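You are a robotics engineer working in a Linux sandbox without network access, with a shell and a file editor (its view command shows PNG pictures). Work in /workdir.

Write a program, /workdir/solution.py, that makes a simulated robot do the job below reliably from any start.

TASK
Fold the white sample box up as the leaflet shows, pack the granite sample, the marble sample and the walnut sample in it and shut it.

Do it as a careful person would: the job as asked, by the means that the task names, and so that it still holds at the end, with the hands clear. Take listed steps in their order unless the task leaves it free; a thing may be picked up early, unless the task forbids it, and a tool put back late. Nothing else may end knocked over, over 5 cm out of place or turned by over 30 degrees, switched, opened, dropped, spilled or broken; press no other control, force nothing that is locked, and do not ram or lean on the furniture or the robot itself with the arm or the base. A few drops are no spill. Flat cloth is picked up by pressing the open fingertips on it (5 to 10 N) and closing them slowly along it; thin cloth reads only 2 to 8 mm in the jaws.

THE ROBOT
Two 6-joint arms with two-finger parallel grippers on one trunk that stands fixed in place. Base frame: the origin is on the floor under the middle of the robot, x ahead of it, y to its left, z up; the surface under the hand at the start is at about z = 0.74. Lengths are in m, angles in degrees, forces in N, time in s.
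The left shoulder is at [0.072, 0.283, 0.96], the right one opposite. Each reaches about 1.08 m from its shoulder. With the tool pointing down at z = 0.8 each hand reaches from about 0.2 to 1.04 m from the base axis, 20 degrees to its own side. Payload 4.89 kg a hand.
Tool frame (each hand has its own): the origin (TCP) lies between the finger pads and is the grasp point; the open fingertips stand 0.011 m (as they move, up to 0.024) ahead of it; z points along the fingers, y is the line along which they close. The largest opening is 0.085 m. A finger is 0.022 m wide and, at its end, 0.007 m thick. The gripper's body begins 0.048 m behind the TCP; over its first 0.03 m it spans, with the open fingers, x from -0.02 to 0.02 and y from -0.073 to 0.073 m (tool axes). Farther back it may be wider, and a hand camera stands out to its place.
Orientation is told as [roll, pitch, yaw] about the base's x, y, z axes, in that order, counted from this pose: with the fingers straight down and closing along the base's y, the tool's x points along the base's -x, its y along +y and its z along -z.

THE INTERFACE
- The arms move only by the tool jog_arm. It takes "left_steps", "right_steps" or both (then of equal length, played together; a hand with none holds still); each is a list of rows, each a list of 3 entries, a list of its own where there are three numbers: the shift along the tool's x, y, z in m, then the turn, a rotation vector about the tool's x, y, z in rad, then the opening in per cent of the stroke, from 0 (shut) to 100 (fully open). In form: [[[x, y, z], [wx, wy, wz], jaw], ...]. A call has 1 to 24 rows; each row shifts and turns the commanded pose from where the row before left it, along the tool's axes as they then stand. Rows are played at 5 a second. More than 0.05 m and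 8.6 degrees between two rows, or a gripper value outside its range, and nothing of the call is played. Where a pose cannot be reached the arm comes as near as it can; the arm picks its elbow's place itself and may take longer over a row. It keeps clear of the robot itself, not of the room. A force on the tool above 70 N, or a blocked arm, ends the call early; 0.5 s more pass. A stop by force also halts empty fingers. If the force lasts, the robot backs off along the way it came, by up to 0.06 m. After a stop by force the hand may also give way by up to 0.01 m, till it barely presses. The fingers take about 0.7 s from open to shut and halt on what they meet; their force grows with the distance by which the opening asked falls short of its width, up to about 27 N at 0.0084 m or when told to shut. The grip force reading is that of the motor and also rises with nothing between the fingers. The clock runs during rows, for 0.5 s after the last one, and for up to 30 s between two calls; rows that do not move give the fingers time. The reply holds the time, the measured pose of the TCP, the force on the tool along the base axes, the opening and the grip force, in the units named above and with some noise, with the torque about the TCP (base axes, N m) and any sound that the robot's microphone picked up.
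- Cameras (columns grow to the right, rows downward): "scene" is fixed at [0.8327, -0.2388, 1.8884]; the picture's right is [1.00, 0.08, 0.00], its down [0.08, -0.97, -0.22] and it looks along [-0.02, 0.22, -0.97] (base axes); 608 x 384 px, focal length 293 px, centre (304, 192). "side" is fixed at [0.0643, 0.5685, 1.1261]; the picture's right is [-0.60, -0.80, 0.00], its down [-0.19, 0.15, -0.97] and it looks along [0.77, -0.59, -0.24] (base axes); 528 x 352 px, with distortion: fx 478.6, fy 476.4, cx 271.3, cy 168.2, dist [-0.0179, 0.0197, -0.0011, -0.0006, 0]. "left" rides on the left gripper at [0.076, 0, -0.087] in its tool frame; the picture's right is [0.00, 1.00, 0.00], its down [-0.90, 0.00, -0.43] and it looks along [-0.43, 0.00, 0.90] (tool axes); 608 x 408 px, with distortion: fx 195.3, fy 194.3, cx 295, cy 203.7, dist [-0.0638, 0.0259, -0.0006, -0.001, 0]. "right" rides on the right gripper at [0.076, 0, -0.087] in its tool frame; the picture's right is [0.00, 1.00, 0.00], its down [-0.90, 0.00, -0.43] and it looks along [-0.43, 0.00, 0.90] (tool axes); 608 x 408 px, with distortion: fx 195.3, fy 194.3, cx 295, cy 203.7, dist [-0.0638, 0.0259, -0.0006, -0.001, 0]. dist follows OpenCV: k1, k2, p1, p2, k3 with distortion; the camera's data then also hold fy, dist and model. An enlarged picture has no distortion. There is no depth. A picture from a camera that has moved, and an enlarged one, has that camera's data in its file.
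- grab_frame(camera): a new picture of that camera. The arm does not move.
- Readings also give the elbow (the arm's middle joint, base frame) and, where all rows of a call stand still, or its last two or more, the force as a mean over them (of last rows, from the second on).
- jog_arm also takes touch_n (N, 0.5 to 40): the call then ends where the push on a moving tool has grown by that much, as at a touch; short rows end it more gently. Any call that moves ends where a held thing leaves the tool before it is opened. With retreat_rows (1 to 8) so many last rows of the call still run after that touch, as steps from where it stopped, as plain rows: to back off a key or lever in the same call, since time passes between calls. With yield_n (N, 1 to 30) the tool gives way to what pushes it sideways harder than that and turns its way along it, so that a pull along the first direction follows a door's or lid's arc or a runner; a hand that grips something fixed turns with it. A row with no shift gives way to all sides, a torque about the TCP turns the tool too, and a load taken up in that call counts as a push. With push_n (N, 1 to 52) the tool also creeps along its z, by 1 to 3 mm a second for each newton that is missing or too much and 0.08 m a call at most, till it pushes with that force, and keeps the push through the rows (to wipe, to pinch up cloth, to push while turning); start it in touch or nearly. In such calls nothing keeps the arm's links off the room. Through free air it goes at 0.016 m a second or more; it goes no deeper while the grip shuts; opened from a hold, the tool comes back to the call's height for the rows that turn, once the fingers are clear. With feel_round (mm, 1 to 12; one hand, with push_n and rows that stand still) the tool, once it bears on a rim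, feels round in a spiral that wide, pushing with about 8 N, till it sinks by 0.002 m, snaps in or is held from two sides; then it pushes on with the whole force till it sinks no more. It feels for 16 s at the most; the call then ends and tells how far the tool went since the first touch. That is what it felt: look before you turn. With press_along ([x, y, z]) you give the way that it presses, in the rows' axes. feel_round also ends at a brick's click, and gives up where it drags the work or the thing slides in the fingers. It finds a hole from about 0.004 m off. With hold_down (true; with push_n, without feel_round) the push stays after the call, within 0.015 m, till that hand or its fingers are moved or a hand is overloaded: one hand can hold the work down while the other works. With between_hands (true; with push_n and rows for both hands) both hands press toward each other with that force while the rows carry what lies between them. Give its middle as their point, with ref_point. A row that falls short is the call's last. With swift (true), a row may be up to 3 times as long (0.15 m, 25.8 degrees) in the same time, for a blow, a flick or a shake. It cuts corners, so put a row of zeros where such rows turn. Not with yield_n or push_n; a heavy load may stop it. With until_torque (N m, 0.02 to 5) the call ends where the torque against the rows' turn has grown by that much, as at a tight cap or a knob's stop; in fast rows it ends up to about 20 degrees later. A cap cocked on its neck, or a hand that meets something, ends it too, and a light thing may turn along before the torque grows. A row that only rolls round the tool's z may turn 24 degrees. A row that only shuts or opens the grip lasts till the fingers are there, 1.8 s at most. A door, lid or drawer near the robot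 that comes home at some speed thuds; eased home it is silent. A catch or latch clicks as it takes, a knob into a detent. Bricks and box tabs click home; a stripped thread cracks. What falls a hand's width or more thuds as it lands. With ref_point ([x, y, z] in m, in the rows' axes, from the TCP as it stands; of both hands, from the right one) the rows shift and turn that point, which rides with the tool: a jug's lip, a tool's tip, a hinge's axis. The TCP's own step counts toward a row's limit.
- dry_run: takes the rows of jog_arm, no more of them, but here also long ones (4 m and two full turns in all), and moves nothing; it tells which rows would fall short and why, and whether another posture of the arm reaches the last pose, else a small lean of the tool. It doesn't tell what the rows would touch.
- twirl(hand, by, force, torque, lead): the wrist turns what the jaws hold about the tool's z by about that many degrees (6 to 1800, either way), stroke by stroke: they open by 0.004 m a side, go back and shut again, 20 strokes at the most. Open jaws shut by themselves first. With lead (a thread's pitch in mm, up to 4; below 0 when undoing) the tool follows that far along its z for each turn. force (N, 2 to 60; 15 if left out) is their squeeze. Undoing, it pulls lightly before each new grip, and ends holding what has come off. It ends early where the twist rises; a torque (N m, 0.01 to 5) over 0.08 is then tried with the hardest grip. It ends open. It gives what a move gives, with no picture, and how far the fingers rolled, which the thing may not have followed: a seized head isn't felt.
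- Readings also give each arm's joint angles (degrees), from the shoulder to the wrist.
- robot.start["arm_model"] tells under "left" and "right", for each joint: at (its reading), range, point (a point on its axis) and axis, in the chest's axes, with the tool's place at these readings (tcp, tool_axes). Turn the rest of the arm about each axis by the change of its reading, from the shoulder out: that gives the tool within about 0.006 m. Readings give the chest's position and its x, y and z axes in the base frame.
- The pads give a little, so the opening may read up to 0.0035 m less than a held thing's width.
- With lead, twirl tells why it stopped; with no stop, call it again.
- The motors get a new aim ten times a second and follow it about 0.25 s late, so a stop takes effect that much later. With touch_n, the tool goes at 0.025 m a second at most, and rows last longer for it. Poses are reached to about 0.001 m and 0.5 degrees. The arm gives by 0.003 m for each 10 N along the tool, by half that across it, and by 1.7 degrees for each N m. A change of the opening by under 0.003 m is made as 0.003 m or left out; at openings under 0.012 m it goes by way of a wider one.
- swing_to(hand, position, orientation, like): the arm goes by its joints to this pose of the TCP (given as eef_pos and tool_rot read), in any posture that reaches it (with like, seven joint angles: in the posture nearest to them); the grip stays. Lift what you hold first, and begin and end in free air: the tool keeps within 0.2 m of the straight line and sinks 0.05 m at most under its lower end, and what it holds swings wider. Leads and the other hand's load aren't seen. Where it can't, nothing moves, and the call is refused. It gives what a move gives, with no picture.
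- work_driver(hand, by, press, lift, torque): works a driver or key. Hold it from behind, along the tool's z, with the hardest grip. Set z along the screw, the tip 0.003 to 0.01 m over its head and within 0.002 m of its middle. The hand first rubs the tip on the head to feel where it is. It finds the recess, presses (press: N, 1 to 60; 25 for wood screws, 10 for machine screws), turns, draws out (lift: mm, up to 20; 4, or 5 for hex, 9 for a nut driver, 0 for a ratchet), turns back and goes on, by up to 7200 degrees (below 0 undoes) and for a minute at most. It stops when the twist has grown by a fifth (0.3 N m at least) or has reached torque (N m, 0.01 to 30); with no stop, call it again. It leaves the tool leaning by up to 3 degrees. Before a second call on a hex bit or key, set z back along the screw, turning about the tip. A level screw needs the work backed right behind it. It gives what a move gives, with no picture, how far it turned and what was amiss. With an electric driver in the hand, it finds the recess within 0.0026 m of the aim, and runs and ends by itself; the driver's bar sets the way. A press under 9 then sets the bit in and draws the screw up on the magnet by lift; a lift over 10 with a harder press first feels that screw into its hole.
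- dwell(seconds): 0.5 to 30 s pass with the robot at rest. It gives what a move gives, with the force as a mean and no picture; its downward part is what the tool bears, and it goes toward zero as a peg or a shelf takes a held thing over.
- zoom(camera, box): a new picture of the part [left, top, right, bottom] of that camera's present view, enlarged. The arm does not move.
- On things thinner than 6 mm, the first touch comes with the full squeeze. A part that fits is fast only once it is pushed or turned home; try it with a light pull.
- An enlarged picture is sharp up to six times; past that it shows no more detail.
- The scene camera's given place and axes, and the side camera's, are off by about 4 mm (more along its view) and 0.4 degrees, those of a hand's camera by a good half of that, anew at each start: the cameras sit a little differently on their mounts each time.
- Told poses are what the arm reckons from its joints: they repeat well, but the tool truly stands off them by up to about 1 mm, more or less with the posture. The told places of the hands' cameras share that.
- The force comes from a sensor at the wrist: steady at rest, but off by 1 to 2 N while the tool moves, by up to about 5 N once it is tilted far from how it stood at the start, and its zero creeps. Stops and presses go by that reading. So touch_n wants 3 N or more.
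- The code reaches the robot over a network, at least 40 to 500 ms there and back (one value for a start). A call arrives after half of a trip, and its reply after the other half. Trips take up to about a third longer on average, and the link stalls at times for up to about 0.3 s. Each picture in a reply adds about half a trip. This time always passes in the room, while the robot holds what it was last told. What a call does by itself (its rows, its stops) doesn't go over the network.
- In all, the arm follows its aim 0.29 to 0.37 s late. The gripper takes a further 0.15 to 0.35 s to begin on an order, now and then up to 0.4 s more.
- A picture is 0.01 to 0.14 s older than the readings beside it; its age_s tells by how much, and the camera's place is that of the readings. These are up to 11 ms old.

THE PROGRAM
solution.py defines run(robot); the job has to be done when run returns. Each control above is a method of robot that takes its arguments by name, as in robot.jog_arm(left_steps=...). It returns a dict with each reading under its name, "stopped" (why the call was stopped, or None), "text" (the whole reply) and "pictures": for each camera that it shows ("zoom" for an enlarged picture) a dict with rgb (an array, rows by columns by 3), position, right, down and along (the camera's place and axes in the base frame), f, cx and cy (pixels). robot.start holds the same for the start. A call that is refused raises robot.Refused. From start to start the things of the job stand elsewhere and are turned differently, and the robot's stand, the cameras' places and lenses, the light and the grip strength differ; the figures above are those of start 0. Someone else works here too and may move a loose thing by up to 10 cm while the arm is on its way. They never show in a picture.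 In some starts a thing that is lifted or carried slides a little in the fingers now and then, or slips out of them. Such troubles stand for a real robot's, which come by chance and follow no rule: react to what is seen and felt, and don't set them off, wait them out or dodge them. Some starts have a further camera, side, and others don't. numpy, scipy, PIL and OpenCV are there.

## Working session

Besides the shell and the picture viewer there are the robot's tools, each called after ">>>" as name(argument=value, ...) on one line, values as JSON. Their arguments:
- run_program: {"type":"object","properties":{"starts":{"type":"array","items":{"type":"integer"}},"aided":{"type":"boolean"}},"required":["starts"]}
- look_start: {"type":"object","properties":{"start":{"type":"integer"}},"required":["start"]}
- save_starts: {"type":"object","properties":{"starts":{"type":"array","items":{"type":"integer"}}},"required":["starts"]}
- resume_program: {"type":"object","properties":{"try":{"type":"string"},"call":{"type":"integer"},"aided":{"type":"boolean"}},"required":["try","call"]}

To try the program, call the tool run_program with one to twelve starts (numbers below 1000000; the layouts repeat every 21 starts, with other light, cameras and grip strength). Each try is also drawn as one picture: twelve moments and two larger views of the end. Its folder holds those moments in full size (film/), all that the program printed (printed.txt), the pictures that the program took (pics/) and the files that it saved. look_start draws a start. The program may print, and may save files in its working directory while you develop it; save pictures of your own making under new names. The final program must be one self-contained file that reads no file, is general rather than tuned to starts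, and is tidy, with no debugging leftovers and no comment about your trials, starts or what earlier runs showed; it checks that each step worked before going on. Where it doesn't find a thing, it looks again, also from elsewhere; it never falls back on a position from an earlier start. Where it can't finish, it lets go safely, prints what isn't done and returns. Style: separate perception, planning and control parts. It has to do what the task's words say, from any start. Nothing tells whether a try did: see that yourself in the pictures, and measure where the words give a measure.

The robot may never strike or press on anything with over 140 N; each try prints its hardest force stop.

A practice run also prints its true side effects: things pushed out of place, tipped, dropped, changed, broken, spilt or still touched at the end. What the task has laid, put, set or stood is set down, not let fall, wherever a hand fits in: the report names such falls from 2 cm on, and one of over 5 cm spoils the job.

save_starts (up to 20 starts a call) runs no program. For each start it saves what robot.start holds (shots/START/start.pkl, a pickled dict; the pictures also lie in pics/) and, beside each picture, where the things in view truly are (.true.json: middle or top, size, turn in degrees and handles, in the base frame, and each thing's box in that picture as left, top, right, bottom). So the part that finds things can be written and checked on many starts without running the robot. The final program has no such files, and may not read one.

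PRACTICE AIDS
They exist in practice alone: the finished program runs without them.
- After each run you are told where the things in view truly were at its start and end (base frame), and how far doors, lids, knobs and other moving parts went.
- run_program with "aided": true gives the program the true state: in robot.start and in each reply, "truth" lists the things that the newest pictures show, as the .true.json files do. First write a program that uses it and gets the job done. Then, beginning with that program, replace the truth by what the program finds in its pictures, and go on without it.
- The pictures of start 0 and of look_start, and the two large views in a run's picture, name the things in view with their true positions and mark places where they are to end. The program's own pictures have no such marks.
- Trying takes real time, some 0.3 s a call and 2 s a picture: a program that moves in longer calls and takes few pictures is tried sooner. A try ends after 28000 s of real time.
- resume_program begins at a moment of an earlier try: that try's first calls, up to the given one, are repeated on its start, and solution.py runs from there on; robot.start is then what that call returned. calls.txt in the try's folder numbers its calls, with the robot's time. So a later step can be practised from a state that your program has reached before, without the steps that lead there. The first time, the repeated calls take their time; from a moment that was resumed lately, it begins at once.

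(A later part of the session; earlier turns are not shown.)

```bash
cd /workdir && cat src/2_perception.py && cat old_perception_stub.txt && cat pt.py ds.py mk.sh
```

```text
# ======================================================================================
# Perception
# ======================================================================================

class Camera:
    """What has been learnt about a hand's camera: its error on the mount, and how card and table look."""

    def __init__(self):
        self.error = np.zeros(6)
        self.white = self.table = None


def nudge(error):
    return pose(cv2.Rodrigues(np.radians(error[3:]))[0], error[:3])


class View:
    """A picture of a hand's camera, taken with open fingers."""

    def __init__(self, picture, camera):
        self.camera, self.rgb = camera, np.float32(picture['rgb'])
        self.told = pose(np.stack([picture[axis] for axis in ('right', 'down', 'along')], 1),
                         1000 * np.array(picture['position']))
        self.focal = np.array([picture['f'], picture.get('fy', picture['f'])])
        self.centre = np.array([picture['cx'], picture['cy']]) - 0.5
        self.distortion = picture.get('dist', [0] * 5)
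        self.develop()

    def develop(self):
        """Works out the view's pose and how much like white card each pixel looks."""
        self.pose = self.told @ nudge(self.camera.error)
        white = self.camera.white
        self.colour = self.rgb / (np.percentile(self.rgb, 95, (0, 1)) if white is None else white)
        light = self.colour.mean(2)
        tint = norm(cv2.GaussianBlur(self.colour - light[..., None], (0, 0), 0.8), axis=2)
        self.whiteness = light - (0 if white is None else 2.5) * tint

    def project(self, points):
        """The pixels of some points, and whether these lie in the picture and clear of the fingers."""
        seen = apply(inv(self.pose), points)
        x, y = np.moveaxis(np.clip(seen[..., :2] / np.maximum(seen[..., 2:], 1), -2, 2), -1, 0)
        k1, k2, p1, p2, k3 = self.distortion
        r = x * x + y * y
        scale = 1 + r * (k1 + r * (k2 + r * k3))
        pixels = np.stack([x * scale + 2 * p1 * x * y + p2 * (r + 2 * x * x),
                           y * scale + 2 * p2 * x * y + p1 * (r + 2 * y * y)], -1) * self.focal + self.centre
        clear = y < np.interp(np.abs(x), [0.3, 0.34, 0.58, 0.85, 1.6], [0.55, 0.1, 0.1, 0.4, 0.8])
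        return pixels, clear & (pixels >= 1).all(-1) & (pixels <= np.array(self.rgb.shape[1::-1]) - 2).all(-1)

    def read(self, image, points):
        """The values of a one-channel image at some points in the room; nan where these are not in view."""
        pixels, seen = self.project(points)
        values = ndimage.map_coordinates(image, np.moveaxis(pixels[..., ::-1], -1, 0), order=1)
        return np.where(seen, values, np.nan)

    def read_colour(self, image, points):
        return np.stack([self.read(image[..., channel], points) for channel in range(3)], -1)


def edge_table(spacing=7.0):
    """Points along all panels' edges: panel number, point, outward direction, whether it is a cut edge."""
    rows = []
    for number, (name, corners) in enumerate(OUTLINES.items()):
        for a, b in zip(corners, np.roll(corners, -1, 0)):
            count = max(1, int(norm(b - a) / spacing))
            out = level(bearing(b - a) - 90)
            for part in (np.arange(count) + 0.5) / count:
                point = a + part * (b - a)
                beyond = tuple(point + 0.5 * out[:2])
                cut = all(cv2.pointPolygonTest(np.float32(other), beyond, False) < 0 for other in OUTLINES.values())
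                tab = 3 * (name == 'inner' and out[1] < -0.9 and 37 < abs(point[0]) < 71)
                if name != 'floor':
                    rows.append((number, np.append(point, CARD / 2) + tab * out, out, cut))
    return [np.array(column) for column in zip(*rows)]


def half_planes(corners, count=6):
    outs = [unit(bearing(b - a) - 90) for a, b in zip(corners, np.roll(corners, -1, 0))]
    return np.resize([[*out, -out @ corner] for out, corner in zip(outs, corners)], (count, 3))


EDGE_PANEL, EDGE_POINT, EDGE_OUT, EDGE_CUT = edge_table()
PANEL_BOUNDS = np.array([half_planes(corners) for corners in OUTLINES.values()])
MOVES_WITH = np.array([[hangs_on(panel, crease) for crease in CREASES] for panel in PANELS])


def dot(a, b):
    return (a * b).sum(-1, keepdims=True)


def normalised(vectors):
    return vectors / np.maximum(norm(vectors, axis=-1, keepdims=True), 1e-9)


def card_depths(box, eye, points):
    """For each panel, how far behind each point the line of sight meets it; inf where it does not."""
    back = inv(np.array([box.panel(name) for name in PANELS]))
    eyes = (back[:, :3, :3] @ eye + back[:, :3, 3])[:, None]
    rays = normalised(points - eye) @ back[:, :3, :3].transpose(0, 2, 1)
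    reach = (CARD / 2 - eyes[..., 2]) / np.where(np.abs(rays[..., 2]) < 1e-9, 1e-9, rays[..., 2])
    spots = eyes[..., :2] + reach[..., None] * rays[..., :2]
    inside = (spots @ PANEL_BOUNDS[..., :2].transpose(0, 2, 1) + PANEL_BOUNDS[:, None, :, 2] < 0).all(-1)
    return np.where(inside & (reach > 0), reach - norm(points - eye, axis=-1), np.inf)


class Contour:
    """The places where a view should show white card ending: the box's outline and its brown cut edges."""

    def __init__(self, box, view, every=1):
        eye, panel, cut = view.pose[:3, 3], EDGE_PANEL[::every], EDGE_CUT[::every]
        poses = np.array([box.panel(name) for name in PANELS])[panel]
        point = np.einsum('nij,nj->ni', poses[:, :3, :3], EDGE_POINT[::every]) + poses[:, :3, 3]
        out, face = np.einsum('nij,nj->ni', poses[:, :3, :3], EDGE_OUT[::every]), poses[:, :3, 2]
        ray = normalised(point - eye)
        across = np.cross(np.cross(face, out), ray)
        length = norm(across, axis=-1)
        across = normalised(across * np.sign(dot(across, out)))
        point = point + CARD / 2 * np.where(cut[:, None], -np.sign(dot(ray, face)) * face, across)
        depths = np.array([card_depths(box, eye, point + gap * across) for gap in (-2, 5)])
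        depths[:, panel, np.arange(len(panel))] = np.inf
        outline = np.isinf(depths[1]).all(0)
        keep = ((depths.min((0, 1)) > -3) & (np.abs(dot(ray, face)[:, 0]) > 0.12)
                & (outline | cut & (dot(ray, out)[:, 0] < -0.3)))
        self.panel, self.point, self.across, self.outline = panel[keep], point[keep], across[keep], outline[keep]
        self.weight = (length * np.where(cut, 1, 0.5))[keep]
        self.pixel = norm(self.point - eye, axis=-1) / view.focal[0]

    def profiles(self, view, offsets):
        """The whiteness across the contour, at so many pixels outward."""
        steps = (self.across * self.pixel[:, None])[:, None] * np.asarray(offsets)[:, None]
        return view.read(view.whiteness, self.point[:, None] + steps)

    def match(self, view, reach):
        """For each point, how many pixels outward the picture shows the edge, and how clearly (0 to 1)."""
        offsets = np.arange(-reach - 1.5, reach + 1.6, 0.5)
        values = self.profiles(view, offsets)
        drop = np.nan_to_num(values[:, :-4] - values[:, 4:])
        offsets, rows = offsets[2:-2], np.arange(len(drop))
        best = 1 + (np.sqrt(np.abs(drop)) * np.sign(drop) / (1 + (offsets / reach) ** 2))[:, 1:-1].argmax(1)
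        for _ in range(2):
            best = np.clip(best + np.array([drop[rows, best + k] for k in (-1, 0, 1)]).argmax(0) - 1, 1, len(offsets) - 2)
        before, peak, after = (drop[rows, best + k] for k in (-1, 0, 1))
        found = offsets[best] + 0.25 * np.clip((after - before) / np.maximum(2 * peak - before - after, 1e-6), -1, 1)
        clearness = np.clip((peak - 0.05) / 0.12, 0, 1) * (peak >= np.maximum(before, after))
        return found, np.where(np.isnan(values).any(1), np.nan, clearness)


def agreement(views, box, every=2):
    """How well the pictures bear out a box; tolerant of a few pixels."""
    total = 0.0
    for view in views:
        contour = Contour(box, view, every)
        values = contour.profiles(view, (-5, -2.5, -1, 1, 2.5, 5))
        near = np.maximum.reduce([values[:, 1] - values[:, 3], values[:, 2] - values[:, 4], values[:, 2] - values[:, 3]])
        near = np.clip(near / 0.2, 0, 1) * np.clip((values[:, 1:3].max(1) - 0.3) / 0.15, 0, 1)
        wide = np.where(contour.outline, np.clip((values[:, 0] - values[:, 5]) / 0.25, -1, 1), near)
        total += np.nansum(contour.weight * (0.6 * near + 0.4 * wide - 0.35))
    return total * every


def best_place(place, outlines, reach, turn, steps):
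    """The place near a given one at which outlines show the most contrast, and that contrast.

    An outline is a view, an image, points, and for each point the step across the outline.
    """
    span, turns = (np.arange(-(most // step), most // step + 1) * step for most, step in zip((reach, turn), steps))
    shifts = np.stack(np.meshgrid(span, span, [0]), -1).reshape(-1, 1, 3)
    scores = np.zeros((len(turns), len(shifts)))
    for row, angle in zip(scores, turns):
        motion = turn_about(np.append(place[:2], 0), Z, angle)
        for view, image, points, across in outlines:
            inside, outside = (view.read(image, apply(motion, points + side * across) + shifts) for side in (-1, 1))
            row += np.nansum(np.clip(inside - outside, -0.5, 0.5), 1)
    best = np.unravel_index(scores.argmax(), scores.shape)
    return place + shifts[best[1], 0] + Z * turns[best[0]], scores[best]


def search_place(views, box, reach, turn, steps):
    outlines = []
    for view in views:
        contour = Contour(box, view, 4)
        outlines.append((view, view.whiteness, contour.point[contour.outline], contour.across[contour.outline] * steps[0]))
    return box.moved(best_place(box.place, outlines, reach, turn, steps)[0])


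def search_angles(views, box, names):
    """Tries each crease through its range; the angle that was expected wins a tie."""
    for name in names:
        step = 1.5 if name in ('back', 'lid') else 3.0
        trials = [box] + [box.folded(**{name: angle}) for angle in np.arange(-24, 118, step)]
        box = max(trials, key=lambda trial: agreement(views, trial) + 1.5 * (trial is box))
    return box


def refine(views, box, free, mount=(0.0, 0.0)):
    """Fits place and angles to the edges in the pictures; each view may be a little off its pose.

    With mount (mm, degrees), all views of a camera may also be off together by about that much.
    Returns the box, the views' errors and for each panel the share of its edges that was found.
    """
    together = np.array([[a.camera is b.camera for a in views] for b in views])
    spread = np.kron(together, np.diag(np.repeat(mount, 3) ** 2)) + np.diag(np.tile(np.repeat((0.7, 0.08), 3), len(views)) ** 2)
    prior = linalg.block_diag(np.diag([1e-4] * 3 + [15.0 ** -2 if name in free else 1.5 ** -2 for name in CREASES]), inv(spread))
    start = np.concatenate([box.place, [box.angles[name] for name in CREASES], np.zeros(6 * len(views))])
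    state, first, poses = start.copy(), 3 + len(CREASES), [view.pose for view in views]
    for reach in (7, 5, 4, 3, 2, 2):
        normal, pull = prior.copy(), prior @ (start - state)
        found, expected = np.zeros((2, len(PANELS)))
        pivots, hinges = map(np.array, zip(*map(box.crease, CREASES)))
        for number, view in enumerate(views):
            own = slice(first + 6 * number, first + 6 * number + 6)
            view.pose = poses[number] @ nudge(state[own])
            contour = Contour(box, view)
            offset, clearness = contour.match(view, reach)
            point, across = contour.point, contour.across / contour.pixel[:, None]
            slopes = np.zeros((len(point), len(state)))
            slopes[:, :2] = across[:, :2]
            slopes[:, 2] = np.radians(np.cross(point - box.pose[:3, 3], across)[:, 2])
            slopes[:, 3:first] = np.radians(dot(np.cross(point[:, None] - pivots, across[:, None]), hinges)[..., 0])
            slopes[:, 3:first] *= MOVES_WITH[contour.panel]
            moment = np.radians(np.cross(point - view.pose[:3, 3], across))
            slopes[:, own] = -np.hstack([across @ view.pose[:3, :3], moment @ view.pose[:3, :3]])
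            weight = contour.weight * np.nan_to_num(clearness) / (1 + (3 * offset / reach) ** 2)
            normal += slopes.T @ (weight[:, None] * slopes)
            pull += slopes.T @ (weight * offset)
            found += np.bincount(contour.panel, contour.weight * np.nan_to_num(clearness) * (np.abs(offset) < 1.3), len(PANELS))
            expected += np.bincount(contour.panel, contour.weight * ~np.isnan(clearness), len(PANELS))
            view.pose = poses[number]
        state += np.linalg.solve(normal, pull)
        box = Box(state[:3], dict(zip(CREASES, state[3:first])))
    return box, state[first:].reshape(-1, 6), found, expected


OUTLINES = {n: np.array([[a, c], [b, c], [b, d], [a, d]], float) for n, (a, b, c, d) in {
 'floor':(-96.5,96.5,-101.6,101.6),'side_r':(96.5,139.6,-99,99),'side_l':(-139.6,-96.5,-99,99),'ear_fr':(100,138,-154,-98),'ear_fl':(-138,-100,-154,-98),'ear_br':(100,138,98,148.5),'ear_bl':(-138,-100,98,148.5),'front':(-98,98,-144.6,-101.6),'rim':(-96,96,-151.4,-144.6),'inner':(-94,94,-192.5,-151.4),'back':(-97,97,101.6,144.7),'lid':(-92,92,144.7,337.7),'wing_r':(92,127.5,155,325),'wing_l':(-127.5,-92,155,325),'flap':(-85,85,337.7,372)}.items()}


class Edge:
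    """The table's near edge: x where it crosses y = 0, and the heading that leads on to the table."""

    def __init__(self, x, heading):
        self.x, self.heading = x, heading

    def distance(self, point):
        return (point[:2] - [self.x, 0]) @ unit(self.heading)

    def place(self, inside, y, yaw):
        x = self.x + (inside - y * unit(self.heading)[1]) / unit(self.heading)[0]
        return np.array([x, y, yaw + self.heading])

    def tipped(self, angle):
        """The motion of a thing that is tipped over the edge."""
        return turn_about(np.array([self.x, 0, TABLE]), level(self.heading + 90), -angle)


class View:
    def __init__(self, picture, hand):
        self.hand, self.rgb = hand, picture['rgb']
        self.camera = pose(np.stack([picture['right'], picture['down'], picture['along']], 1), 1000 * np.array(picture['position']))
        self.focal = np.array([picture['f'], picture.get('fy', picture['f'])])
        self.centre = np.array([picture['cx'], picture['cy']])
        self.distortion = picture.get('dist')

    def project(self, points, camera=None):
        seen = apply(inv(self.camera if camera is None else camera), points)
        x, y = np.moveaxis(seen[..., :2] / np.maximum(seen[..., 2:], 1), -1, 0)
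        if self.distortion is not None:
            k1, k2, p1, p2, k3 = self.distortion
            r = x * x + y * y
            scale = 1 + r * (k1 + r * (k2 + r * k3))
            x, y = x * scale + 2 * p1 * x * y + p2 * (r + 2 * x * x), y * scale + p1 * (r + 2 * y * y) + 2 * p2 * x * y
        return np.stack([x, y], -1) * self.focal + self.centre


class Eyes:
    def __init__(self, robot):
        self.robot = robot

    def view(self, hand, tool, points=None):
        return View(self.robot.grab_frame(camera=hand)['pictures'][hand], hand)

    def extent(self, box, middle):
        return None


import sys,time; sys.path.insert(0,'/workdir')
from ds import *
for f in ('1_model','2_perception'): exec(compile(open(f'/workdir/src/{f}.py').read(),f,'exec'))
np.set_printoptions(precision=1,suppress=True,linewidth=200)
def overlay(v,box,S=2):
    im=cv2.resize(np.clip(v.colour*200,0,255).astype(np.uint8),None,fx=S,fy=S,interpolation=cv2.INTER_CUBIC)
    c=Contour(box,v); q,ok=v.project(c.point); o,cl=c.match(v,2)
    for p,k,oo,cc in zip(q,ok,o,cl):
        if k: cv2.circle(im,tuple(((p+.5)*S*16-8).astype(int)),16,(0,255,0) if cc>.5 and abs(oo)<1.3 else (255,0,0),-1,cv2.LINE_AA,4)
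    return im
import pickle, glob, cv2, numpy as np
def load(f):
    out=[]
    with open(f if f.endswith('pkl') else f'/workdir/runs/{f}/data.pkl','rb') as fh:
        while 1:
            try: d=pickle.load(fh)
            except EOFError: break
            for p in d['pics']: p['rgb']=cv2.imdecode(p['png'],1)
            out.append(d)
    return out
def sheet(ims, cols, sc=1.0, name='m'):
    ims=[cv2.resize(i,None,fx=sc,fy=sc,interpolation=cv2.INTER_AREA if sc<1 else cv2.INTER_CUBIC) for i in ims]
    h=max(i.shape[0] for i in ims); w=max(i.shape[1] for i in ims)
    M=np.zeros((h*((len(ims)+cols-1)//cols),w*cols,3),np.uint8)
    for k,i in enumerate(ims):
        if i.ndim==2: i=np.dstack([i]*3)
        M[h*(k//cols):h*(k//cols)+i.shape[0],w*(k%cols):w*(k%cols)+i.shape[1]]=i
    cv2.imwrite(f'/workdir/pics/{name}.png',M[...,::-1]); print(M.shape)
#!/bin/bash
# mk.sh [truth|spy|final] [FIRST LAST]
cd /workdir/src; cat [1-5]_*.py > ../solution.py
case ${1:-final} in truth) cat dev_log.py dev_truth.py >> ../solution.py;; spy) cat dev_log.py dev_spy.py >> ../solution.py;; esac
[ -n "$2" ] && echo "FIRST, LAST = $2, ${3:-99}" >> ../solution.py
python3 -m py_compile ../solution.py
```

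```bash
cd /workdir && cat src/3_planning.py src/4_control.py
```

```text
# ======================================================================================
# Planning
# ======================================================================================

PARK = {'left': pose(axes(-Z, -X), [420, 680, 1050]), 'right': pose(axes(-Z, -X), [500, -550, 1050])}
LEFT_ARM_BASE = np.array([60.0, 420.0])
FINGER_HALF = 11.0
# Places in the box for the samples: u, v and the way their length points in the box frame.
PLACES = ((-34, -30, 90), (34, -30, 90), (0, 50, 0))


def fingertips_at(point, orientation, opening=0.0):
    """The tool pose with the middle between the fingertips at a point; they swing on 57 mm links."""
    ahead = np.sqrt(57.0 ** 2 - (opening / 2 - 5.56) ** 2) - 32.4
    return pose(orientation, point - orientation @ Z * ahead)


def leaning(heading, lean, camera_ahead=False):
    """Fingers pointing down and toward a heading, closing across it."""
    along = level(heading) * unit(lean)[1] - Z * unit(lean)[0]
    return axes(along, level(heading) * (1 if camera_ahead else -1))


def pressing(point, heading, lean=35.0):
    """Shut fingertips that bear on a point of a level surface."""
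    return fingertips_at(point + Z * FINGER_HALF * unit(lean)[1], leaning(heading, lean, True))


def holding_down(hand, point):
    return pressing(point, 90 if hand == 'right' else -90)


def viewing(target, heading, lean, distance):
    """A tool pose from which the hand's camera sees a point clear of the fingers."""
    camera = target - distance * leaning(heading, lean + 6)[:, 2]
    orientation = leaning(heading, lean)
    return pose(orientation, camera - orientation @ [76, 0, -87])


def pinching(box, name, along=0.0, gap=24.0, lean=0.0, flip=1):
    """Fingers on the two faces of a panel, their tips a gap short of its crease."""
    _, point, way = CREASES[name]
    out = np.append(way, 0.0)
    crease = np.abs(np.cross(out, Z))
    tip = np.append(point, CARD / 2) + out * gap + crease * along
    return box.panel(name) @ fingertips_at(tip, axes(-out, flip * crease) @ rotation(Y, lean))


def ear_pinch(box, name, angle, camera, height=0.0):
    """Fingers that reach down on to an ear of a raised side wall."""
    side, point, way = CREASES[name]
    sign = np.sign(point[0])
    out = np.array([-sign * unit(angle)[1], way[1] * unit(angle)[0], 0.0])
    root = apply(inv(box.pose) @ box.panel(side), [sign * (HALF_U + 28), point[1], CARD / 2])
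    root[2] = 22 + height
    return box.pose @ fingertips_at(root + 38 * out, axes(-Z, camera * out))


def rolling(box, u, front, bend, tilt, opening=None, reach=30.0, offset=(0, 0)):
    """The left hand's pose and opening while it raises the front wall and rolls it over.

    One finger bears on the inner wall, which is bent by bend from the front wall, a reach beyond
    the rim. Without a given opening, the other finger stands behind the front wall.
    """
    slope = front + bend
    rim = np.array([0, CARD / 2]) + WALL * unit(front) + RIM * unit(front + np.clip(bend - 12, bend / 2, 92))
    face, down, across = unit(slope - 90), -unit(90 - tilt), unit(180 - tilt)
    if slope < 90 - tilt:
        contact = rim + INNER * unit(slope) + CARD / 2 * face + 11 * down - 6 * across
    else:
        contact = rim + reach * unit(slope) + face * (CARD / 2 + 6 * max(0, -face @ across))
    if opening is None:
        opening = (CARD / 2 - contact[0]) / unit(tilt)[0]
    middle = contact - opening / 2 * across + offset
    tip = np.array([u, -HALF_V - middle[0], middle[1]])
    return box.pose @ fingertips_at(tip, axes([0, -down[0], down[1]], X), opening), opening


def rolling_over(box, u, bend):
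    """The finger slides toward the rim at first, which keeps the front wall from pushing the ears in."""
    front = np.interp(bend, [12, 50, 100, 120], [90, 87, 87, 90])
    tilt = np.interp(bend, [45, 100, 135], [45, 26, 12])
    reach = np.interp(bend, [40, 95, 112, 150], [34, 22, 22, 36])
    return rolling(box, u, front, bend, tilt, 45 if bend < 50 else None, reach)


def rocking(box, u, tilt, height):
    """Fingers shut on the doubled front wall, rocked about their tips."""
    tip = np.array([u, -EAR_V, height])
    return box.pose @ fingertips_at(tip, axes([0, unit(tilt)[1], -unit(tilt)[0]], X))


def lid_push(box, back, slope, u=None, off=0.0):
    """A fingertip on the lid's outside: it comes in from the side and stands up as the lid goes over."""
    upright = np.interp(slope, [70, 170], [0, 70])
    trail = np.interp(slope, [35, 75, 110, 170], [0, 30, 35, 0])
    along = [unit(upright)[0] * unit(trail)[0], -unit(trail)[1], unit(upright)[1] * unit(trail)[0]]
    orientation = axes(along, Y) @ rotation(Z, -np.interp(upright, [20, 70], [0, 80]))
    depth = 4.3 * abs(orientation[2, 1]) + FINGER_HALF * abs(orientation[2, 0]) + off
    if u is None:
        u = np.interp(slope, [120, 165], [-70, 0])
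    tip = np.array([u, HALF_V + WALL + 160, -depth])
    return box.folded(back=back, lid=slope - back).panel('lid') @ fingertips_at(tip, orientation)


def straddling(box, slope, opening, tilt):
    """One fingertip on the nearly shut lid, the other reaching over its edge to the flap."""
    contact = np.array([HALF_V, CARD / 2 + WALL]) + (LID - 33) * unit(slope) + CARD / 2 * unit(slope - 90)
    across = unit(slope + tilt)
    tip = np.append(-30, contact + opening / 2 * across)
    return box.pose @ fingertips_at(tip, axes([0, -across[1], across[0]], X), opening), opening


def clearance(outline, points):
    """How far the nearest of some points lies outside a polygon."""
    outline = cv2.convexHull(np.float32(outline))
    return min((-cv2.pointPolygonTest(outline, (float(x), float(y)), True) for x, y in points), default=np.inf)


def footprint(box):
    return np.vstack([box.corners(name)[:, :2] for name in PANELS])


def folding_place(samples, edge):
    """Where the blank is folded: at the table's edge, as near to the left arm as the samples allow."""
    points = np.vstack([[[0, 0]]] + [sample_outline(place) for place in samples])
    nearest = min(point[1] for point in points if edge.distance(point) < 225)
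    return edge.place(65, np.clip(nearest - 215, -272, -250), 180)


def route_blank(box, goal, samples, edge):
    """Places through which to slide the blank, clear of the samples and safely on the table."""
    obstacles = np.vstack([np.empty((0, 2))] + [sample_outline(place, 15) for place in samples])
    outline = np.c_[apply(inv(box.pose), np.pad(footprint(box), ((0, 0), (0, 1))))[:, :2]]
    start = box.place.copy()
    start[2] = goal[2] + wrap(start[2] - goal[2])
    far = footprint(box)[:, 0].max()

    def cost(route):
        worst = 0.0
        for place in route[1::2]:
            there = on_table(*place)
            corners = apply(there, np.pad(outline, ((0, 0), (0, 1))))[:, :2]
            worst += max(0, 20 - clearance(corners, obstacles)) ** 2
            worst += max(0, corners[:, 0].max() - max(far, 900)) ** 2
            worst += max(0, 45 - edge.distance(apply(there, [0, 85, 0]))) ** 2
        return worst + 0.1 * len(route)

    def between(a, b):
        count = int(max(norm((b - a)[:2]) / 8, abs(b[2] - a[2]) / 1.5)) + 2
        return list(np.linspace(a, b, count)[1:])

    vias = [start + [dx, dy, 0] for dx in (0, -30) for dy in (-25, -50, -90, -130)]
    return min([between(start, goal)] + [between(start, via) + between(via, goal) for via in vias], key=cost)


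def sample_grip(place, heading, lean=15.0):
    """Fingers across the middle of a sample that lies on the table."""
    return fingertips_at(np.array([place[0], place[1], TABLE + 6]), leaning(heading, lean), SAMPLE[1])


def outward(place):
    """The heading along a sample that points away from the left arm's base."""
    radial = bearing(place[:2] - LEFT_ARM_BASE)
    return radial + wrap(place[2] - radial, 180)


def grip_opening(place, obstacles):
    """The opening with which the fingers fit down beside a sample; None where they do not."""
    near = (obstacles - place[:2]) @ rotation(Z, place[2])[:2, :2]
    room = np.abs(near[np.abs(near[:, 0]) < FINGER_HALF + 12, 1]).min(initial=np.inf)
    opening = min(70.0, 2 * (room - 11))
    return opening if opening >= SAMPLE[1] + 8 else None


def slides(place, obstacles, edge):
    """Shifts that bring a sample nearer to the left arm or into the open, shortest first."""
    inward = bearing(LEFT_ARM_BASE - place[:2])
    start = min(12.0, clearance(sample_outline(place), obstacles) - 2)
    for length in range(40, 320, 30):
        for aside in sorted(range(-90, 91, 10), key=abs):
            goal = place + length * level(inward + aside)
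            swept = np.vstack([sample_outline(place), sample_outline(goal)])
            if (clearance(swept, obstacles) >= start and clearance(sample_outline(goal), obstacles) > 25
                    and edge.distance(goal) > 70 and norm(goal[:2] - 70 * unit(outward(goal)) - LEFT_ARM_BASE) < 865):
                yield goal - place


# ======================================================================================
# Control
# ======================================================================================

TOOL_DOWN = np.diag([-1.0, 1.0, -1.0])
STROKE = 85.0
STIFFNESS = 2.2  # N for each mm that a fingertip is pressed on


class Rig:
    """Moves the hands through waypoints: poses, or pairs of a pose and an opening."""

    def __init__(self, robot):
        self.robot, self.reading = robot, robot.start
        self.aim = {hand: self.pose(hand) for hand in HANDS}
        self.opening = {hand: min(STROKE, self.width(hand)) for hand in HANDS}
        self.held = dict.fromkeys(HANDS)
        self.clicks = 0

    def pose(self, hand):
        turn = Rotation.from_euler('xyz', self.reading[hand + '_tool_rot'], degrees=True)
        return pose(turn.as_matrix() @ TOOL_DOWN, 1000 * np.array(self.reading[hand + '_eef_pos']))

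    def width(self, hand):
        return 1000 * self.reading[hand + '_gripper_width']

    def force(self, hand):
        return np.array(self.reading[hand + '_contact_force'])

    def note(self, reply):
        self.reading = reply
        self.clicks += sum(line.count('click') for line in reply['text'].splitlines() if 'heard' in line)
        for hand, least in self.held.items():
            if least and self.width(hand) < least:
                self.held[hand] = None
                raise Fault(f'the {hand} hand lost what it held')

    def _track(self, hand, waypoints, step, turn):
        last, opening, track = self.aim[hand], self.opening[hand], []
        for goal in waypoints if isinstance(waypoints, list) else [waypoints]:
            if isinstance(goal, tuple):
                goal, opening = goal
            way = goal[:3, 3] - last[:3, 3]
            twist = Rotation.from_matrix(last[:3, :3].T @ goal[:3, :3]).as_rotvec()
            count = int(np.ceil(max(norm(way) / step, np.degrees(norm(twist)) / turn, 1) - 1e-6))
            for part in np.arange(1, count + 1) / count:
                turned = last[:3, :3] @ Rotation.from_rotvec(twist * part).as_matrix()
                track.append((pose(turned, last[:3, 3] + way * part), opening))
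            last = goal
        return track

    def _rows(self, hand, track):
        last, rows = self.aim[hand], []
        for goal, opening in track:
            step, last = inv(last) @ goal, goal
            rows.append([(step[:3, 3] / 1000).tolist(), Rotation.from_matrix(step[:3, :3]).as_rotvec().tolist(),
                         float(np.clip(100 * opening / STROKE, 0, 100))])
        return rows

    def _after_stop(self, moved, stopped):
        """A stop makes both hands aim where they stand; a hand that was pressing has to press again."""
        for hand in HANDS:
            aim = self.aim[hand]
            if hand in moved or stopped:
                self.aim[hand] = self.pose(hand)
            if hand not in moved and 1.5 < norm(aim[:3, 3] - self.aim[hand][:3, 3]) < 20:
                self.robot.jog_arm(**{hand + '_steps': self._rows(hand, self._track(hand, aim, 5, 8))})
                self.aim[hand] = aim

    def move(self, paths, step=40.0, turn=8.0, touch=None):
        """Plays a path for each hand in paths; tells whether a touch of that many N ended it."""
        tracks = {hand: self._track(hand, path, step, turn) for hand, path in paths.items()}
        length = max(map(len, tracks.values()))
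        for track in tracks.values():
            track += track[-1:] * (length - len(track))
        done = restarts = 0
        while done < length:
            call = {'touch_n': touch} if touch else {}
            for hand, track in tracks.items():
                part = track[done:done + 24]
                call[hand + '_steps'] = self._rows(hand, part)
                self.aim[hand], self.opening[hand] = part[-1]
            reply = self.reading = self.robot.jog_arm(**call)
            short = 'out of reach' in reply['text'] or 'would meet' in reply['text']
            if short or reply['stopped']:
                self._after_stop(tracks, reply['stopped'])
            self.note(reply)
            if short:
                raise Fault('a pose was out of reach')
            if not reply['stopped']:
                done += 24
            elif 'left the tool' in reply['text'] and restarts < 12:
                # Card that springs off a finger is reported like this, too; note() has checked the grip.
                row = re.search(r'stopped in row (\d+)', reply['text'])
                done += (int(row.group(1)) if row else len(part)) - 1
                restarts += 1
            elif touch:
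                return True
            else:
                raise Fault(reply['stopped'])
        return False

    def go(self, hand, path, **how):
        return self.move({hand: path}, **how)

    def ease(self, hand, path, limit=12):
        """Moves slowly where nothing should be in the way."""
        if self.go(hand, path, step=5, touch=limit):
            raise Fault(f'the {hand} hand met something')

    def rise(self, hand, height):
        self.go(hand, shift(z=height) @ self.aim[hand])

    def reaches(self, hand, poses):
        track = self._track(hand, poses, np.inf, 120.0)
        return 'short' not in self.robot.dry_run(**{hand + '_steps': self._rows(hand, track)})['text']

    def set_opening(self, hand, opening):
        self.go(hand, [(self.aim[hand], opening)] * 2)

    def grasp(self, hand, least, most):
        """Shuts the fingers on a thing of about known thickness and watches the grip from now on."""
        self.set_opening(hand, 0)
        if not least <= self.width(hand) <= most:
            raise Fault(f'the {hand} hand missed its grip')
        self.held[hand] = least

    def release(self, hand, opening):
        self.held[hand] = None
        self.set_opening(hand, opening)

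    def press(self, hand, contact, force):
        """Sets the shut fingertips down where they should make contact and presses on."""
        self.go(hand, [(shift(z=100) @ contact, 0), shift(z=35) @ contact])
        if not self.go(hand, shift(z=-18) @ contact, step=4, touch=5):
            raise Fault(f'the {hand} hand found nothing to press on')
        if self.aim[hand][2, 3] > contact[2, 3] + 8:
            raise Fault(f'the {hand} hand met something')
        self.go(hand, shift(z=-max(0, force - self.force(hand)[2]) / STIFFNESS) @ self.aim[hand], step=4)

    def lift_off(self, *hands):
        self.move({hand: shift(z=20) @ self.aim[hand] for hand in hands}, step=10)
        self.move({hand: shift(z=100) @ self.aim[hand] for hand in hands})

    def wait(self, seconds):
        self.note(self.robot.dwell(seconds=seconds))
```

```bash
cd /workdir && cat src/5_job.py
```

```text
# ======================================================================================
# The job
# ======================================================================================

CARD_GRIP = (1.0, 6.0)
SIDES = ('side_r', 'side_l')
FRONT_EARS, BACK_EARS = ('ear_fr', 'ear_fl'), ('ear_br', 'ear_bl')
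FRONT = ('front', 'rim', 'inner')
TUCKS = ('wing_l', 'wing_r', 'flap')
RAISED = 72.0  # a crease that rests at this angle or more counts as folded
CREEP = 10.0  # seconds for which an overbent crease is held, so that it takes a set
VIEWS = {'right': (50, 22, 340), 'left': (-55, 32, 380)}


class Job:
    def __init__(self, robot):
        self.rig, self.eyes = Rig(robot), Eyes(robot)
        self.box = self.edge = None
        self.samples, self.packed = {}, []

    # ---- looking

    def look(self, poses, points=None):
        self.rig.move({hand: [(there, STROKE)] + [there] * 2 for hand, there in poses.items()})
        return [self.eyes.view(hand, self.rig.pose(hand), points) for hand in poses]

    def park(self, *hands):
        self.rig.move({hand: PARK[hand] for hand in hands or HANDS})

    def survey(self):
        """Finds the table's edge, the blank and the samples, and calibrates the hands' cameras."""
        self.rig.move({hand: shift(z=max(0, 1050 - self.rig.aim[hand][2, 3])) @ self.rig.aim[hand] for hand in HANDS})
        views = self.look({'right': viewing(np.array([780, -300, TABLE]), 0, 8, 440),
                           'left': viewing(np.array([850, 130, TABLE]), 0, 14, 440)})
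        self.edge = self.eyes.table_edge(views)
        self.box = self.eyes.find_blank(views)
        self.samples = self.eyes.find_samples(views, self.box, self.edge)

    def measure(self, *free, middle=(0, 0, 0)):
        """Updates the box's place and the named creases from a picture of each hand."""
        target = self.box.point(*middle)
        views = self.look({hand: viewing(target, *VIEWS[hand]) for hand in HANDS}, self.eyes.extent(self.box, middle))
        self.box = self.eyes.fit_box(views, self.box, free)
        return self.box

    def unfolded(self, names):
        return [name for name in names if self.box.angles[name] < RAISED]

    # ---- folding

    def drag_blank(self, goal):
        """Drags the blank under two fingertips, a little too far because they slip."""
        rig, box = self.rig, self.box
        error = np.append((goal - box.place)[:2], wrap(goal[2] - box.place[2]))
        route = route_blank(box, goal + error * [0.15, 0.1, 0.3], self.samples.values(), self.edge)
        spots = {'left': box.point(0, -125, CARD), 'right': box.point(-30, 230, CARD)}
        self.park()
        for hand, heading in (('left', -60), ('right', 75)):
            rig.press(hand, pressing(spots[hand], heading), 10)
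        motions = [on_table(*place) @ inv(box.pose) for place in route]
        rig.move({hand: [shift(*(apply(motion, spot) - spot)) @ rig.aim[hand] for motion in motions]
                  for hand, spot in spots.items()})
        self.box = box.moved(goal)
        rig.lift_off(*HANDS)

    def bring_to_edge(self, goal):
        """Gets the blank near enough to its place for the near side wall to overhang the table's edge."""
        for _ in range(5):
            error = self.measure(*SIDES, middle=(0, 60, 0)).place - goal
            if -35 < error[0] < 25 and abs(error[1]) < 35 and abs(wrap(error[2])) < 7:
                return
            self.drag_blank(goal)
        raise Fault('the blank does not slide to the edge')

    def raise_sides(self):
        """The left hand creases the near wall and tips the box up by it; the right hand takes the far wall."""
        rig, goal, top, tip = self.rig, folding_place(self.samples.values(), self.edge), 147, 65
        self.bring_to_edge(goal)
        box = self.box
        self.park()

        def near(angle, gap=23):
            return pinching(box.folded(side_r=angle), 'side_r', -30, gap, 40)

        def far(angle, tipped, gap=15):
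            return self.edge.tipped(tipped) @ pinching(box.folded(side_l=angle), 'side_l', 50, gap, 0, -1)

        rest = box.angles['side_r']
        rig.go('left', [(near(90, 200), 55), shift(-30) @ near((90 + rest) / 2, 130), near(rest, 70)])
        rig.ease('left', near(rest))
        rig.grasp('left', *CARD_GRIP)
        box = self.box = box.moved(goal)
        rig.go('left', near(rest), step=5, turn=1)
        rig.go('left', [near(angle) for angle in np.linspace(rest, top, 24)[1:]])
        self.box = box.folded(side_r=85)
        rig.wait(CREEP + 2)
        rig.go('left', [near(angle) for angle in np.linspace(top, 86, 10)])
        tipping = [self.edge.tipped(angle) @ near(86) for angle in np.linspace(0, tip, 12)]
        rig.go('left', tipping)
        rest = box.angles['side_l']
        try:
            rig.go('right', [(far(rest, tip, 110), STROKE), far(rest, tip, 80)])
            rig.ease('right', far(rest, tip))
            rig.grasp('right', *CARD_GRIP)
        except Fault:
            self.back_off('right')
            if rig.held['left']:
                rig.go('left', tipping[::-1])
            raise
        rig.release('left', 34)
        rig.go('left', [self.edge.tipped(tip) @ near(86, 90), shift(z=150) @ self.edge.tipped(tip) @ near(86, 120)])
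        rig.go('right', [far(rest + (75 - rest) * part, tip * (1 - part)) for part in np.linspace(0, 1, 14)[1:]])
        rig.go('right', [far(angle, 0) for angle in np.linspace(75, top, 14)[1:]])
        self.box = box.folded(side_r=85, side_l=87, **dict.fromkeys(FRONT_EARS + BACK_EARS, -9))
        rig.wait(CREEP + 2)
        rig.go('right', [far(angle, 0) for angle in np.linspace(top, 88, 10)])
        rig.release('right', 30)
        rig.rise('right', 150)
        self.measure(*SIDES, *FRONT_EARS, *BACK_EARS)
        if self.unfolded(SIDES):
            raise Fault('a side wall does not stand')

    def fold_ears(self, names, hand, holder, spot):
        rig = self.rig
        self.park()
        rig.press(holder, holding_down(holder, self.box.point(*spot, CARD)), 20)
        for name in self.unfolded(names):
            box, camera = self.box, -1 if name.endswith('r') else 1
            rest = box.angles[name]
            rig.go(hand, [(ear_pinch(box, name, rest, camera, 70), 38), ear_pinch(box, name, rest, camera, 35)])
            rig.ease(hand, ear_pinch(box, name, rest, camera))
            rig.grasp(hand, *CARD_GRIP)
            rig.go(hand, [ear_pinch(box, name, angle, camera) for angle in np.linspace(rest, 145, 22)[1:]])
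            self.box = box.folded(**{name: 85})
            rig.wait(CREEP)
            rig.go(hand, [ear_pinch(box, name, angle, camera) for angle in np.linspace(145, 85, 9)[1:]])
            rig.release(hand, 25)
            rig.go(hand, ear_pinch(box, name, 85, camera, 70))
        rig.rise(hand, 60)
        rig.lift_off(holder)
        self.measure(*names)
        if self.unfolded(names):
            raise Fault('an ear does not stay in')

    def fold_front_ears(self):
        self.fold_ears(FRONT_EARS, 'left', 'right', (-10, 30))

    def fold_back_ears(self):
        self.fold_ears(BACK_EARS, 'right', 'left', (0, -20))

    def roll_front_wall(self):
        """Hooks the overhanging corner, raises the wall, rolls it over the ears and clicks its tabs home."""
        rig, box, u = self.rig, self.box, 40
        self.park()
        rig.press('right', holding_down('right', box.point(-10, 30, CARD)), 20)
        rig.go('left', [rolling(box, 84, 0, 0, 50, 0, offset=(25, 80)), rolling(box, 84, 0, 0, 50, 0, offset=(18, 25))])
        rig.ease('left', [rolling(box, 84, 0, 0, 50, 0, offset=(14, -6)), rolling(box, 84, 0, 0, 50, 0, offset=(0, -6))])
        rig.go('left', [rolling(box, 84 - 0.9 * max(0, a - 15), a, min(a, 12), 50, 0) for a in range(0, 66, 5)])
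        rig.go('left', [rolling(box, u, 68, 12, 48, 20), rolling(box, u, 72, 12, 47, 45)]
               + [rolling(box, u, front, 12, 45, 45, 34) for front in (76, 80, 85, 90)])
        rig.go('left', [rolling_over(box, u, bend) for bend in range(22, 156, 7)])
        self.box = box.folded(front=90, rim=82, inner=97, side_r=90, side_l=90, ear_fr=90, ear_fl=90)
        locked = self.lock_tabs(u)
        rig.release('left', 22)
        rig.go('left', rocking(box, u, 0, 70))
        rig.rise('left', 60)
        rig.lift_off('right')
        self.measure(*FRONT)
        if not locked:
            raise Fault('the tabs did not click home')

    def lock_tabs(self, u):
        """Rocks the shut fingers on the doubled wall: that walks the tabs over the floor, then into their slots."""
        rig, clicks = self.rig, self.rig.clicks
        strokes = ((8, 13), (0, 12))
        for attempt in range(16):
            for tilt, height in strokes:
                rig.go('left', [(rocking(self.box, u, tilt, height), 0)] * 2)
            if rig.clicks > clicks:
                return True
            lift = 3 * (attempt // 4)
            doubled = rig.width('left') < 3 * CARD + 2
            strokes = ((10, 15 + lift), (-12 - lift, 8), (0, 9)) if doubled else ((-14, 10), (2, 14 + lift))
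        return False

    def turn_lid_to_robot(self):
        """Swings the tray round by its front wall, so that the lid overhangs the table's edge."""
        rig, box, goal = self.rig, self.box, self.edge.place(130, -180, 90)
        start = np.append(box.place[:2], goal[2] + wrap(box.place[2] - goal[2]))
        grip = fingertips_at(np.array([0, -EAR_V, 22]), axes(-Z, X))
        self.park()
        rig.go('right', [(shift(z=70) @ box.pose @ grip, 38), shift(z=35) @ box.pose @ grip])
        rig.ease('right', box.pose @ grip)
        rig.grasp('right', 5, 15)
        rig.go('right', [on_table(*place) @ grip for place in np.linspace(start, goal, 22)[1:]])
        self.box = box.moved(goal)
        rig.release('right', 25)
        rig.rise('right', 100)
        self.measure('back', middle=(0, 100, 0))

    def crease_tuck(self, name, hand, top, lean, flip, lid_angles=None):
        """Overbends a wing or the flap, so that it rests at about a right angle."""
        rig, box = self.rig, self.box
        rest = box.angles[name]

        def grip(angle, gap=17):
            part = min(1.0, (angle - rest) / (100 - rest)) if lid_angles else 0
            lid = {key: box.angles[key] + (value - box.angles[key]) * part for key, value in (lid_angles or {}).items()}
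            return pinching(box.folded(**lid, **{name: angle}), name, 0, gap, lean, flip)

        rig.go(hand, [(shift(z=40) @ grip(rest, 90), 68), grip(rest, 60)])
        rig.ease(hand, grip(rest))
        rig.grasp(hand, *CARD_GRIP)
        rig.go(hand, [grip(angle) for angle in np.linspace(rest, top, 24)[1:]])
        self.box = box.folded(**{name: 88})
        rig.wait(CREEP)
        rig.go(hand, [grip(angle) for angle in np.linspace(top, 90, 9)[1:]])
        rig.release(hand, 34)
        rig.go(hand, grip(90, 90))
        rig.rise(hand, 80)

    def raise_back_wall(self):
        """Lifts the lid by a wing till the back wall stands, and lets it sink again."""
        rig, box = self.rig, self.box
        rest = box.angles['back']

        def grip(angle, gap=15):
            return pinching(box.folded(back=angle), 'wing_l', 0, gap, -20)

        self.park()
        rig.press('left', holding_down('left', box.point(-10, -20, CARD)), 20)
        rig.go('right', [(grip(rest + 40, 100), 60), grip(rest, 70)])
        rig.ease('right', grip(rest))
        rig.grasp('right', *CARD_GRIP)
        rig.go('right', [grip(angle) for angle in np.linspace(rest, 92, 20)[1:]])
        self.box = box.folded(back=36)
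        rig.wait(CREEP)
        rig.go('right', [grip(angle) for angle in np.linspace(92, 42, 10)[1:]])
        rig.release('right', 42)
        rig.go('right', grip(42, 90))
        rig.rise('right', 100)
        rig.lift_off('left')
        self.measure_lid()

    def measure_lid(self):
        return self.measure('back', 'lid', *TUCKS, middle=(0, 130, 40))

    def fold_tucks(self):
        rig = self.rig
        for name in self.unfolded(TUCKS):
            self.park()
            if name == 'flap':
                self.crease_tuck(name, 'left', 151, 20, -1, {'back': 30, 'lid': 3})
            else:
                hand, holder, u = ('right', 'left', 30) if name == 'wing_l' else ('left', 'right', -30)
                rig.press(holder, holding_down(holder, self.box.point(u, -55, CARD)), 20)
                self.crease_tuck(name, hand, 149, -22, 1)
                self.park(hand)
                rig.lift_off(holder)
            self.measure_lid()
        if self.unfolded(TUCKS):
            raise Fault('a wing or the flap does not stay up')

    # ---- packing

    def obstacles(self, name):
        others = [sample_outline(place) for other, place in self.samples.items() if other != name]
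        tray = [self.box.point(u, v)[:2] for u in np.linspace(-100, 100, 11) for v in np.linspace(-104, 104, 11)]
        return np.vstack(others + [tray])

    def locate(self, name):
        views = self.look({'left': viewing(np.array([850, 130, TABLE]), -15, 14, 440)})
        self.samples = self.eyes.find_samples(views, self.box, self.edge)
        if name not in self.samples:
            raise Fault(f'the {name} sample is not in sight')
        return self.samples[name]

    def slide_sample(self, name):
        rig, place = self.rig, self.samples[name]
        way = next(slides(place, self.obstacles(name), self.edge), None)
        if way is None:
            raise Fault(f'there is no room to draw the {name} sample nearer')
        heading = bearing(place[:2] - LEFT_ARM_BASE) - 8
        rig.press('left', pressing(np.append(place[:2], TABLE + SAMPLE[2]), heading, 48), 8)
        rig.go('left', shift(*way[:2]) @ rig.aim['left'], step=8)
        rig.lift_off('left')

    def pack(self, name):
        rig = self.rig
        self.park('right')
        for _ in range(4):
            place = self.locate(name)
            grip = sample_grip(place, outward(place))
            if grip_opening(place, self.obstacles(name)) and rig.reaches('left', [grip @ shift(z=-100), shift(z=70) @ grip, grip]):
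                break
            self.slide_sample(name)
        for _ in range(4):
            views = self.look({'left': sample_grip(place, outward(place)) @ shift(z=-100)})
            seen, place = place, self.eyes.fit_sample(views, name, place)
            if norm((place - seen)[:2]) < 10:
                break
        self.samples[name] = place
        opening = grip_opening(place, self.obstacles(name))
        if not opening:
            raise Fault(f'there is no room for the fingers beside the {name} sample')
        grip = sample_grip(place, outward(place))
        u, v, turn = PLACES[len(self.packed)]
        goal = np.append(self.box.point(u, v)[:2], self.box.place[2] + turn)
        put = shift(z=CARD) @ sample_grip(goal, outward(goal))
        rig.go('left', [(grip @ shift(z=-60), opening), grip @ shift(z=-30)], step=20)
        rig.ease('left', grip)
        rig.grasp('left', 40, 48)
        rig.go('left', [shift(z=60) @ grip, shift(z=57) @ put], step=25)
        rig.go('left', shift(z=-1) @ put, step=5, touch=6)
        rig.release('left', 56)
        rig.rise('left', 90)
        self.packed.append(name)

    # ---- shutting

    def shut(self):
        """Swings the lid over with a fingertip, draws the flap in behind the front wall and presses it home."""
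        rig, box = self.rig, self.measure_lid()
        back, start = box.angles['back'], box.angles['back'] + box.angles['lid']
        self.park()
        rig.go('right', [(shift(z=60) @ lid_push(box, back, start, -150, 15), 0), lid_push(box, back, start, -140, 18)])
        rig.go('right', lid_push(box, back, start, -70, 18), step=20)
        rig.go('right', [lid_push(box, np.interp(slope, [start, 80, 140], [back, 65, 90]), slope)
                         for slope in np.linspace(start, 145, 34)[1:]])
        self.box = box.folded(back=89, lid=91)
        rig.go('right', [straddling(box, 155, 0, 0)] + [straddling(box, 160, opening, 0) for opening in (0, 12, 24, 36, 46)])
        rig.go('right', [straddling(box, 162, 46, tilt) for tilt in (8, 16, 24, 28)])
        rig.go('right', [straddling(box, 163, *grip) for grip in ((40, 30), (35, 33), (31, 36), (31, 36))])
        rig.ease('right', [straddling(box, slope, 31, 36 - 0.7 * (slope - 163)) for slope in (165, 167, 169, 171, 172)])
        rig.go('right', [straddling(box, 172, 42, tilt) for tilt in (25, 16, 8, 0, -6)]
               + [straddling(box, 173, opening, -6) for opening in (30, 15, 0, 0)])
        rig.ease('right', [straddling(box, slope, 0, 0) for slope in (175, 178, 181)])
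        rig.wait(3)
        rig.lift_off('right')
        self.measure('back', 'lid')
        if self.box.angles['back'] + self.box.angles['lid'] < 176:
            raise Fault('the lid does not stay shut')

    # ---- the whole

    def back_off(self, hand):
        rig = self.rig
        if rig.held[hand] or rig.width(hand) > 1:
            rig.release(hand, min(STROKE, rig.width(hand) + 20))
        rig.go(hand, rig.aim[hand] @ shift(z=-60), step=15)
        rig.rise(hand, max(0, 1000 - rig.aim[hand][2, 3]))

    def steps(self):
        return ([('find the things', self.survey), ('raise the side walls', self.raise_sides),
                 ('fold the front ears in', self.fold_front_ears), ('roll the front wall over', self.roll_front_wall),
                 ('fold the back ears in', self.fold_back_ears), ('turn the box', self.turn_lid_to_robot),
                 ('raise the back wall', self.raise_back_wall), ('fold the wings and the flap', self.fold_tucks)]
                + [(f'pack the {name} sample', lambda name=name: self.pack(name)) for name in SAMPLES]
                + [('shut the box', self.shut)])

    def run(self):
        for what, step in self.steps():
            step()
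        self.park()


def run(robot):
    Job(robot).run()
```

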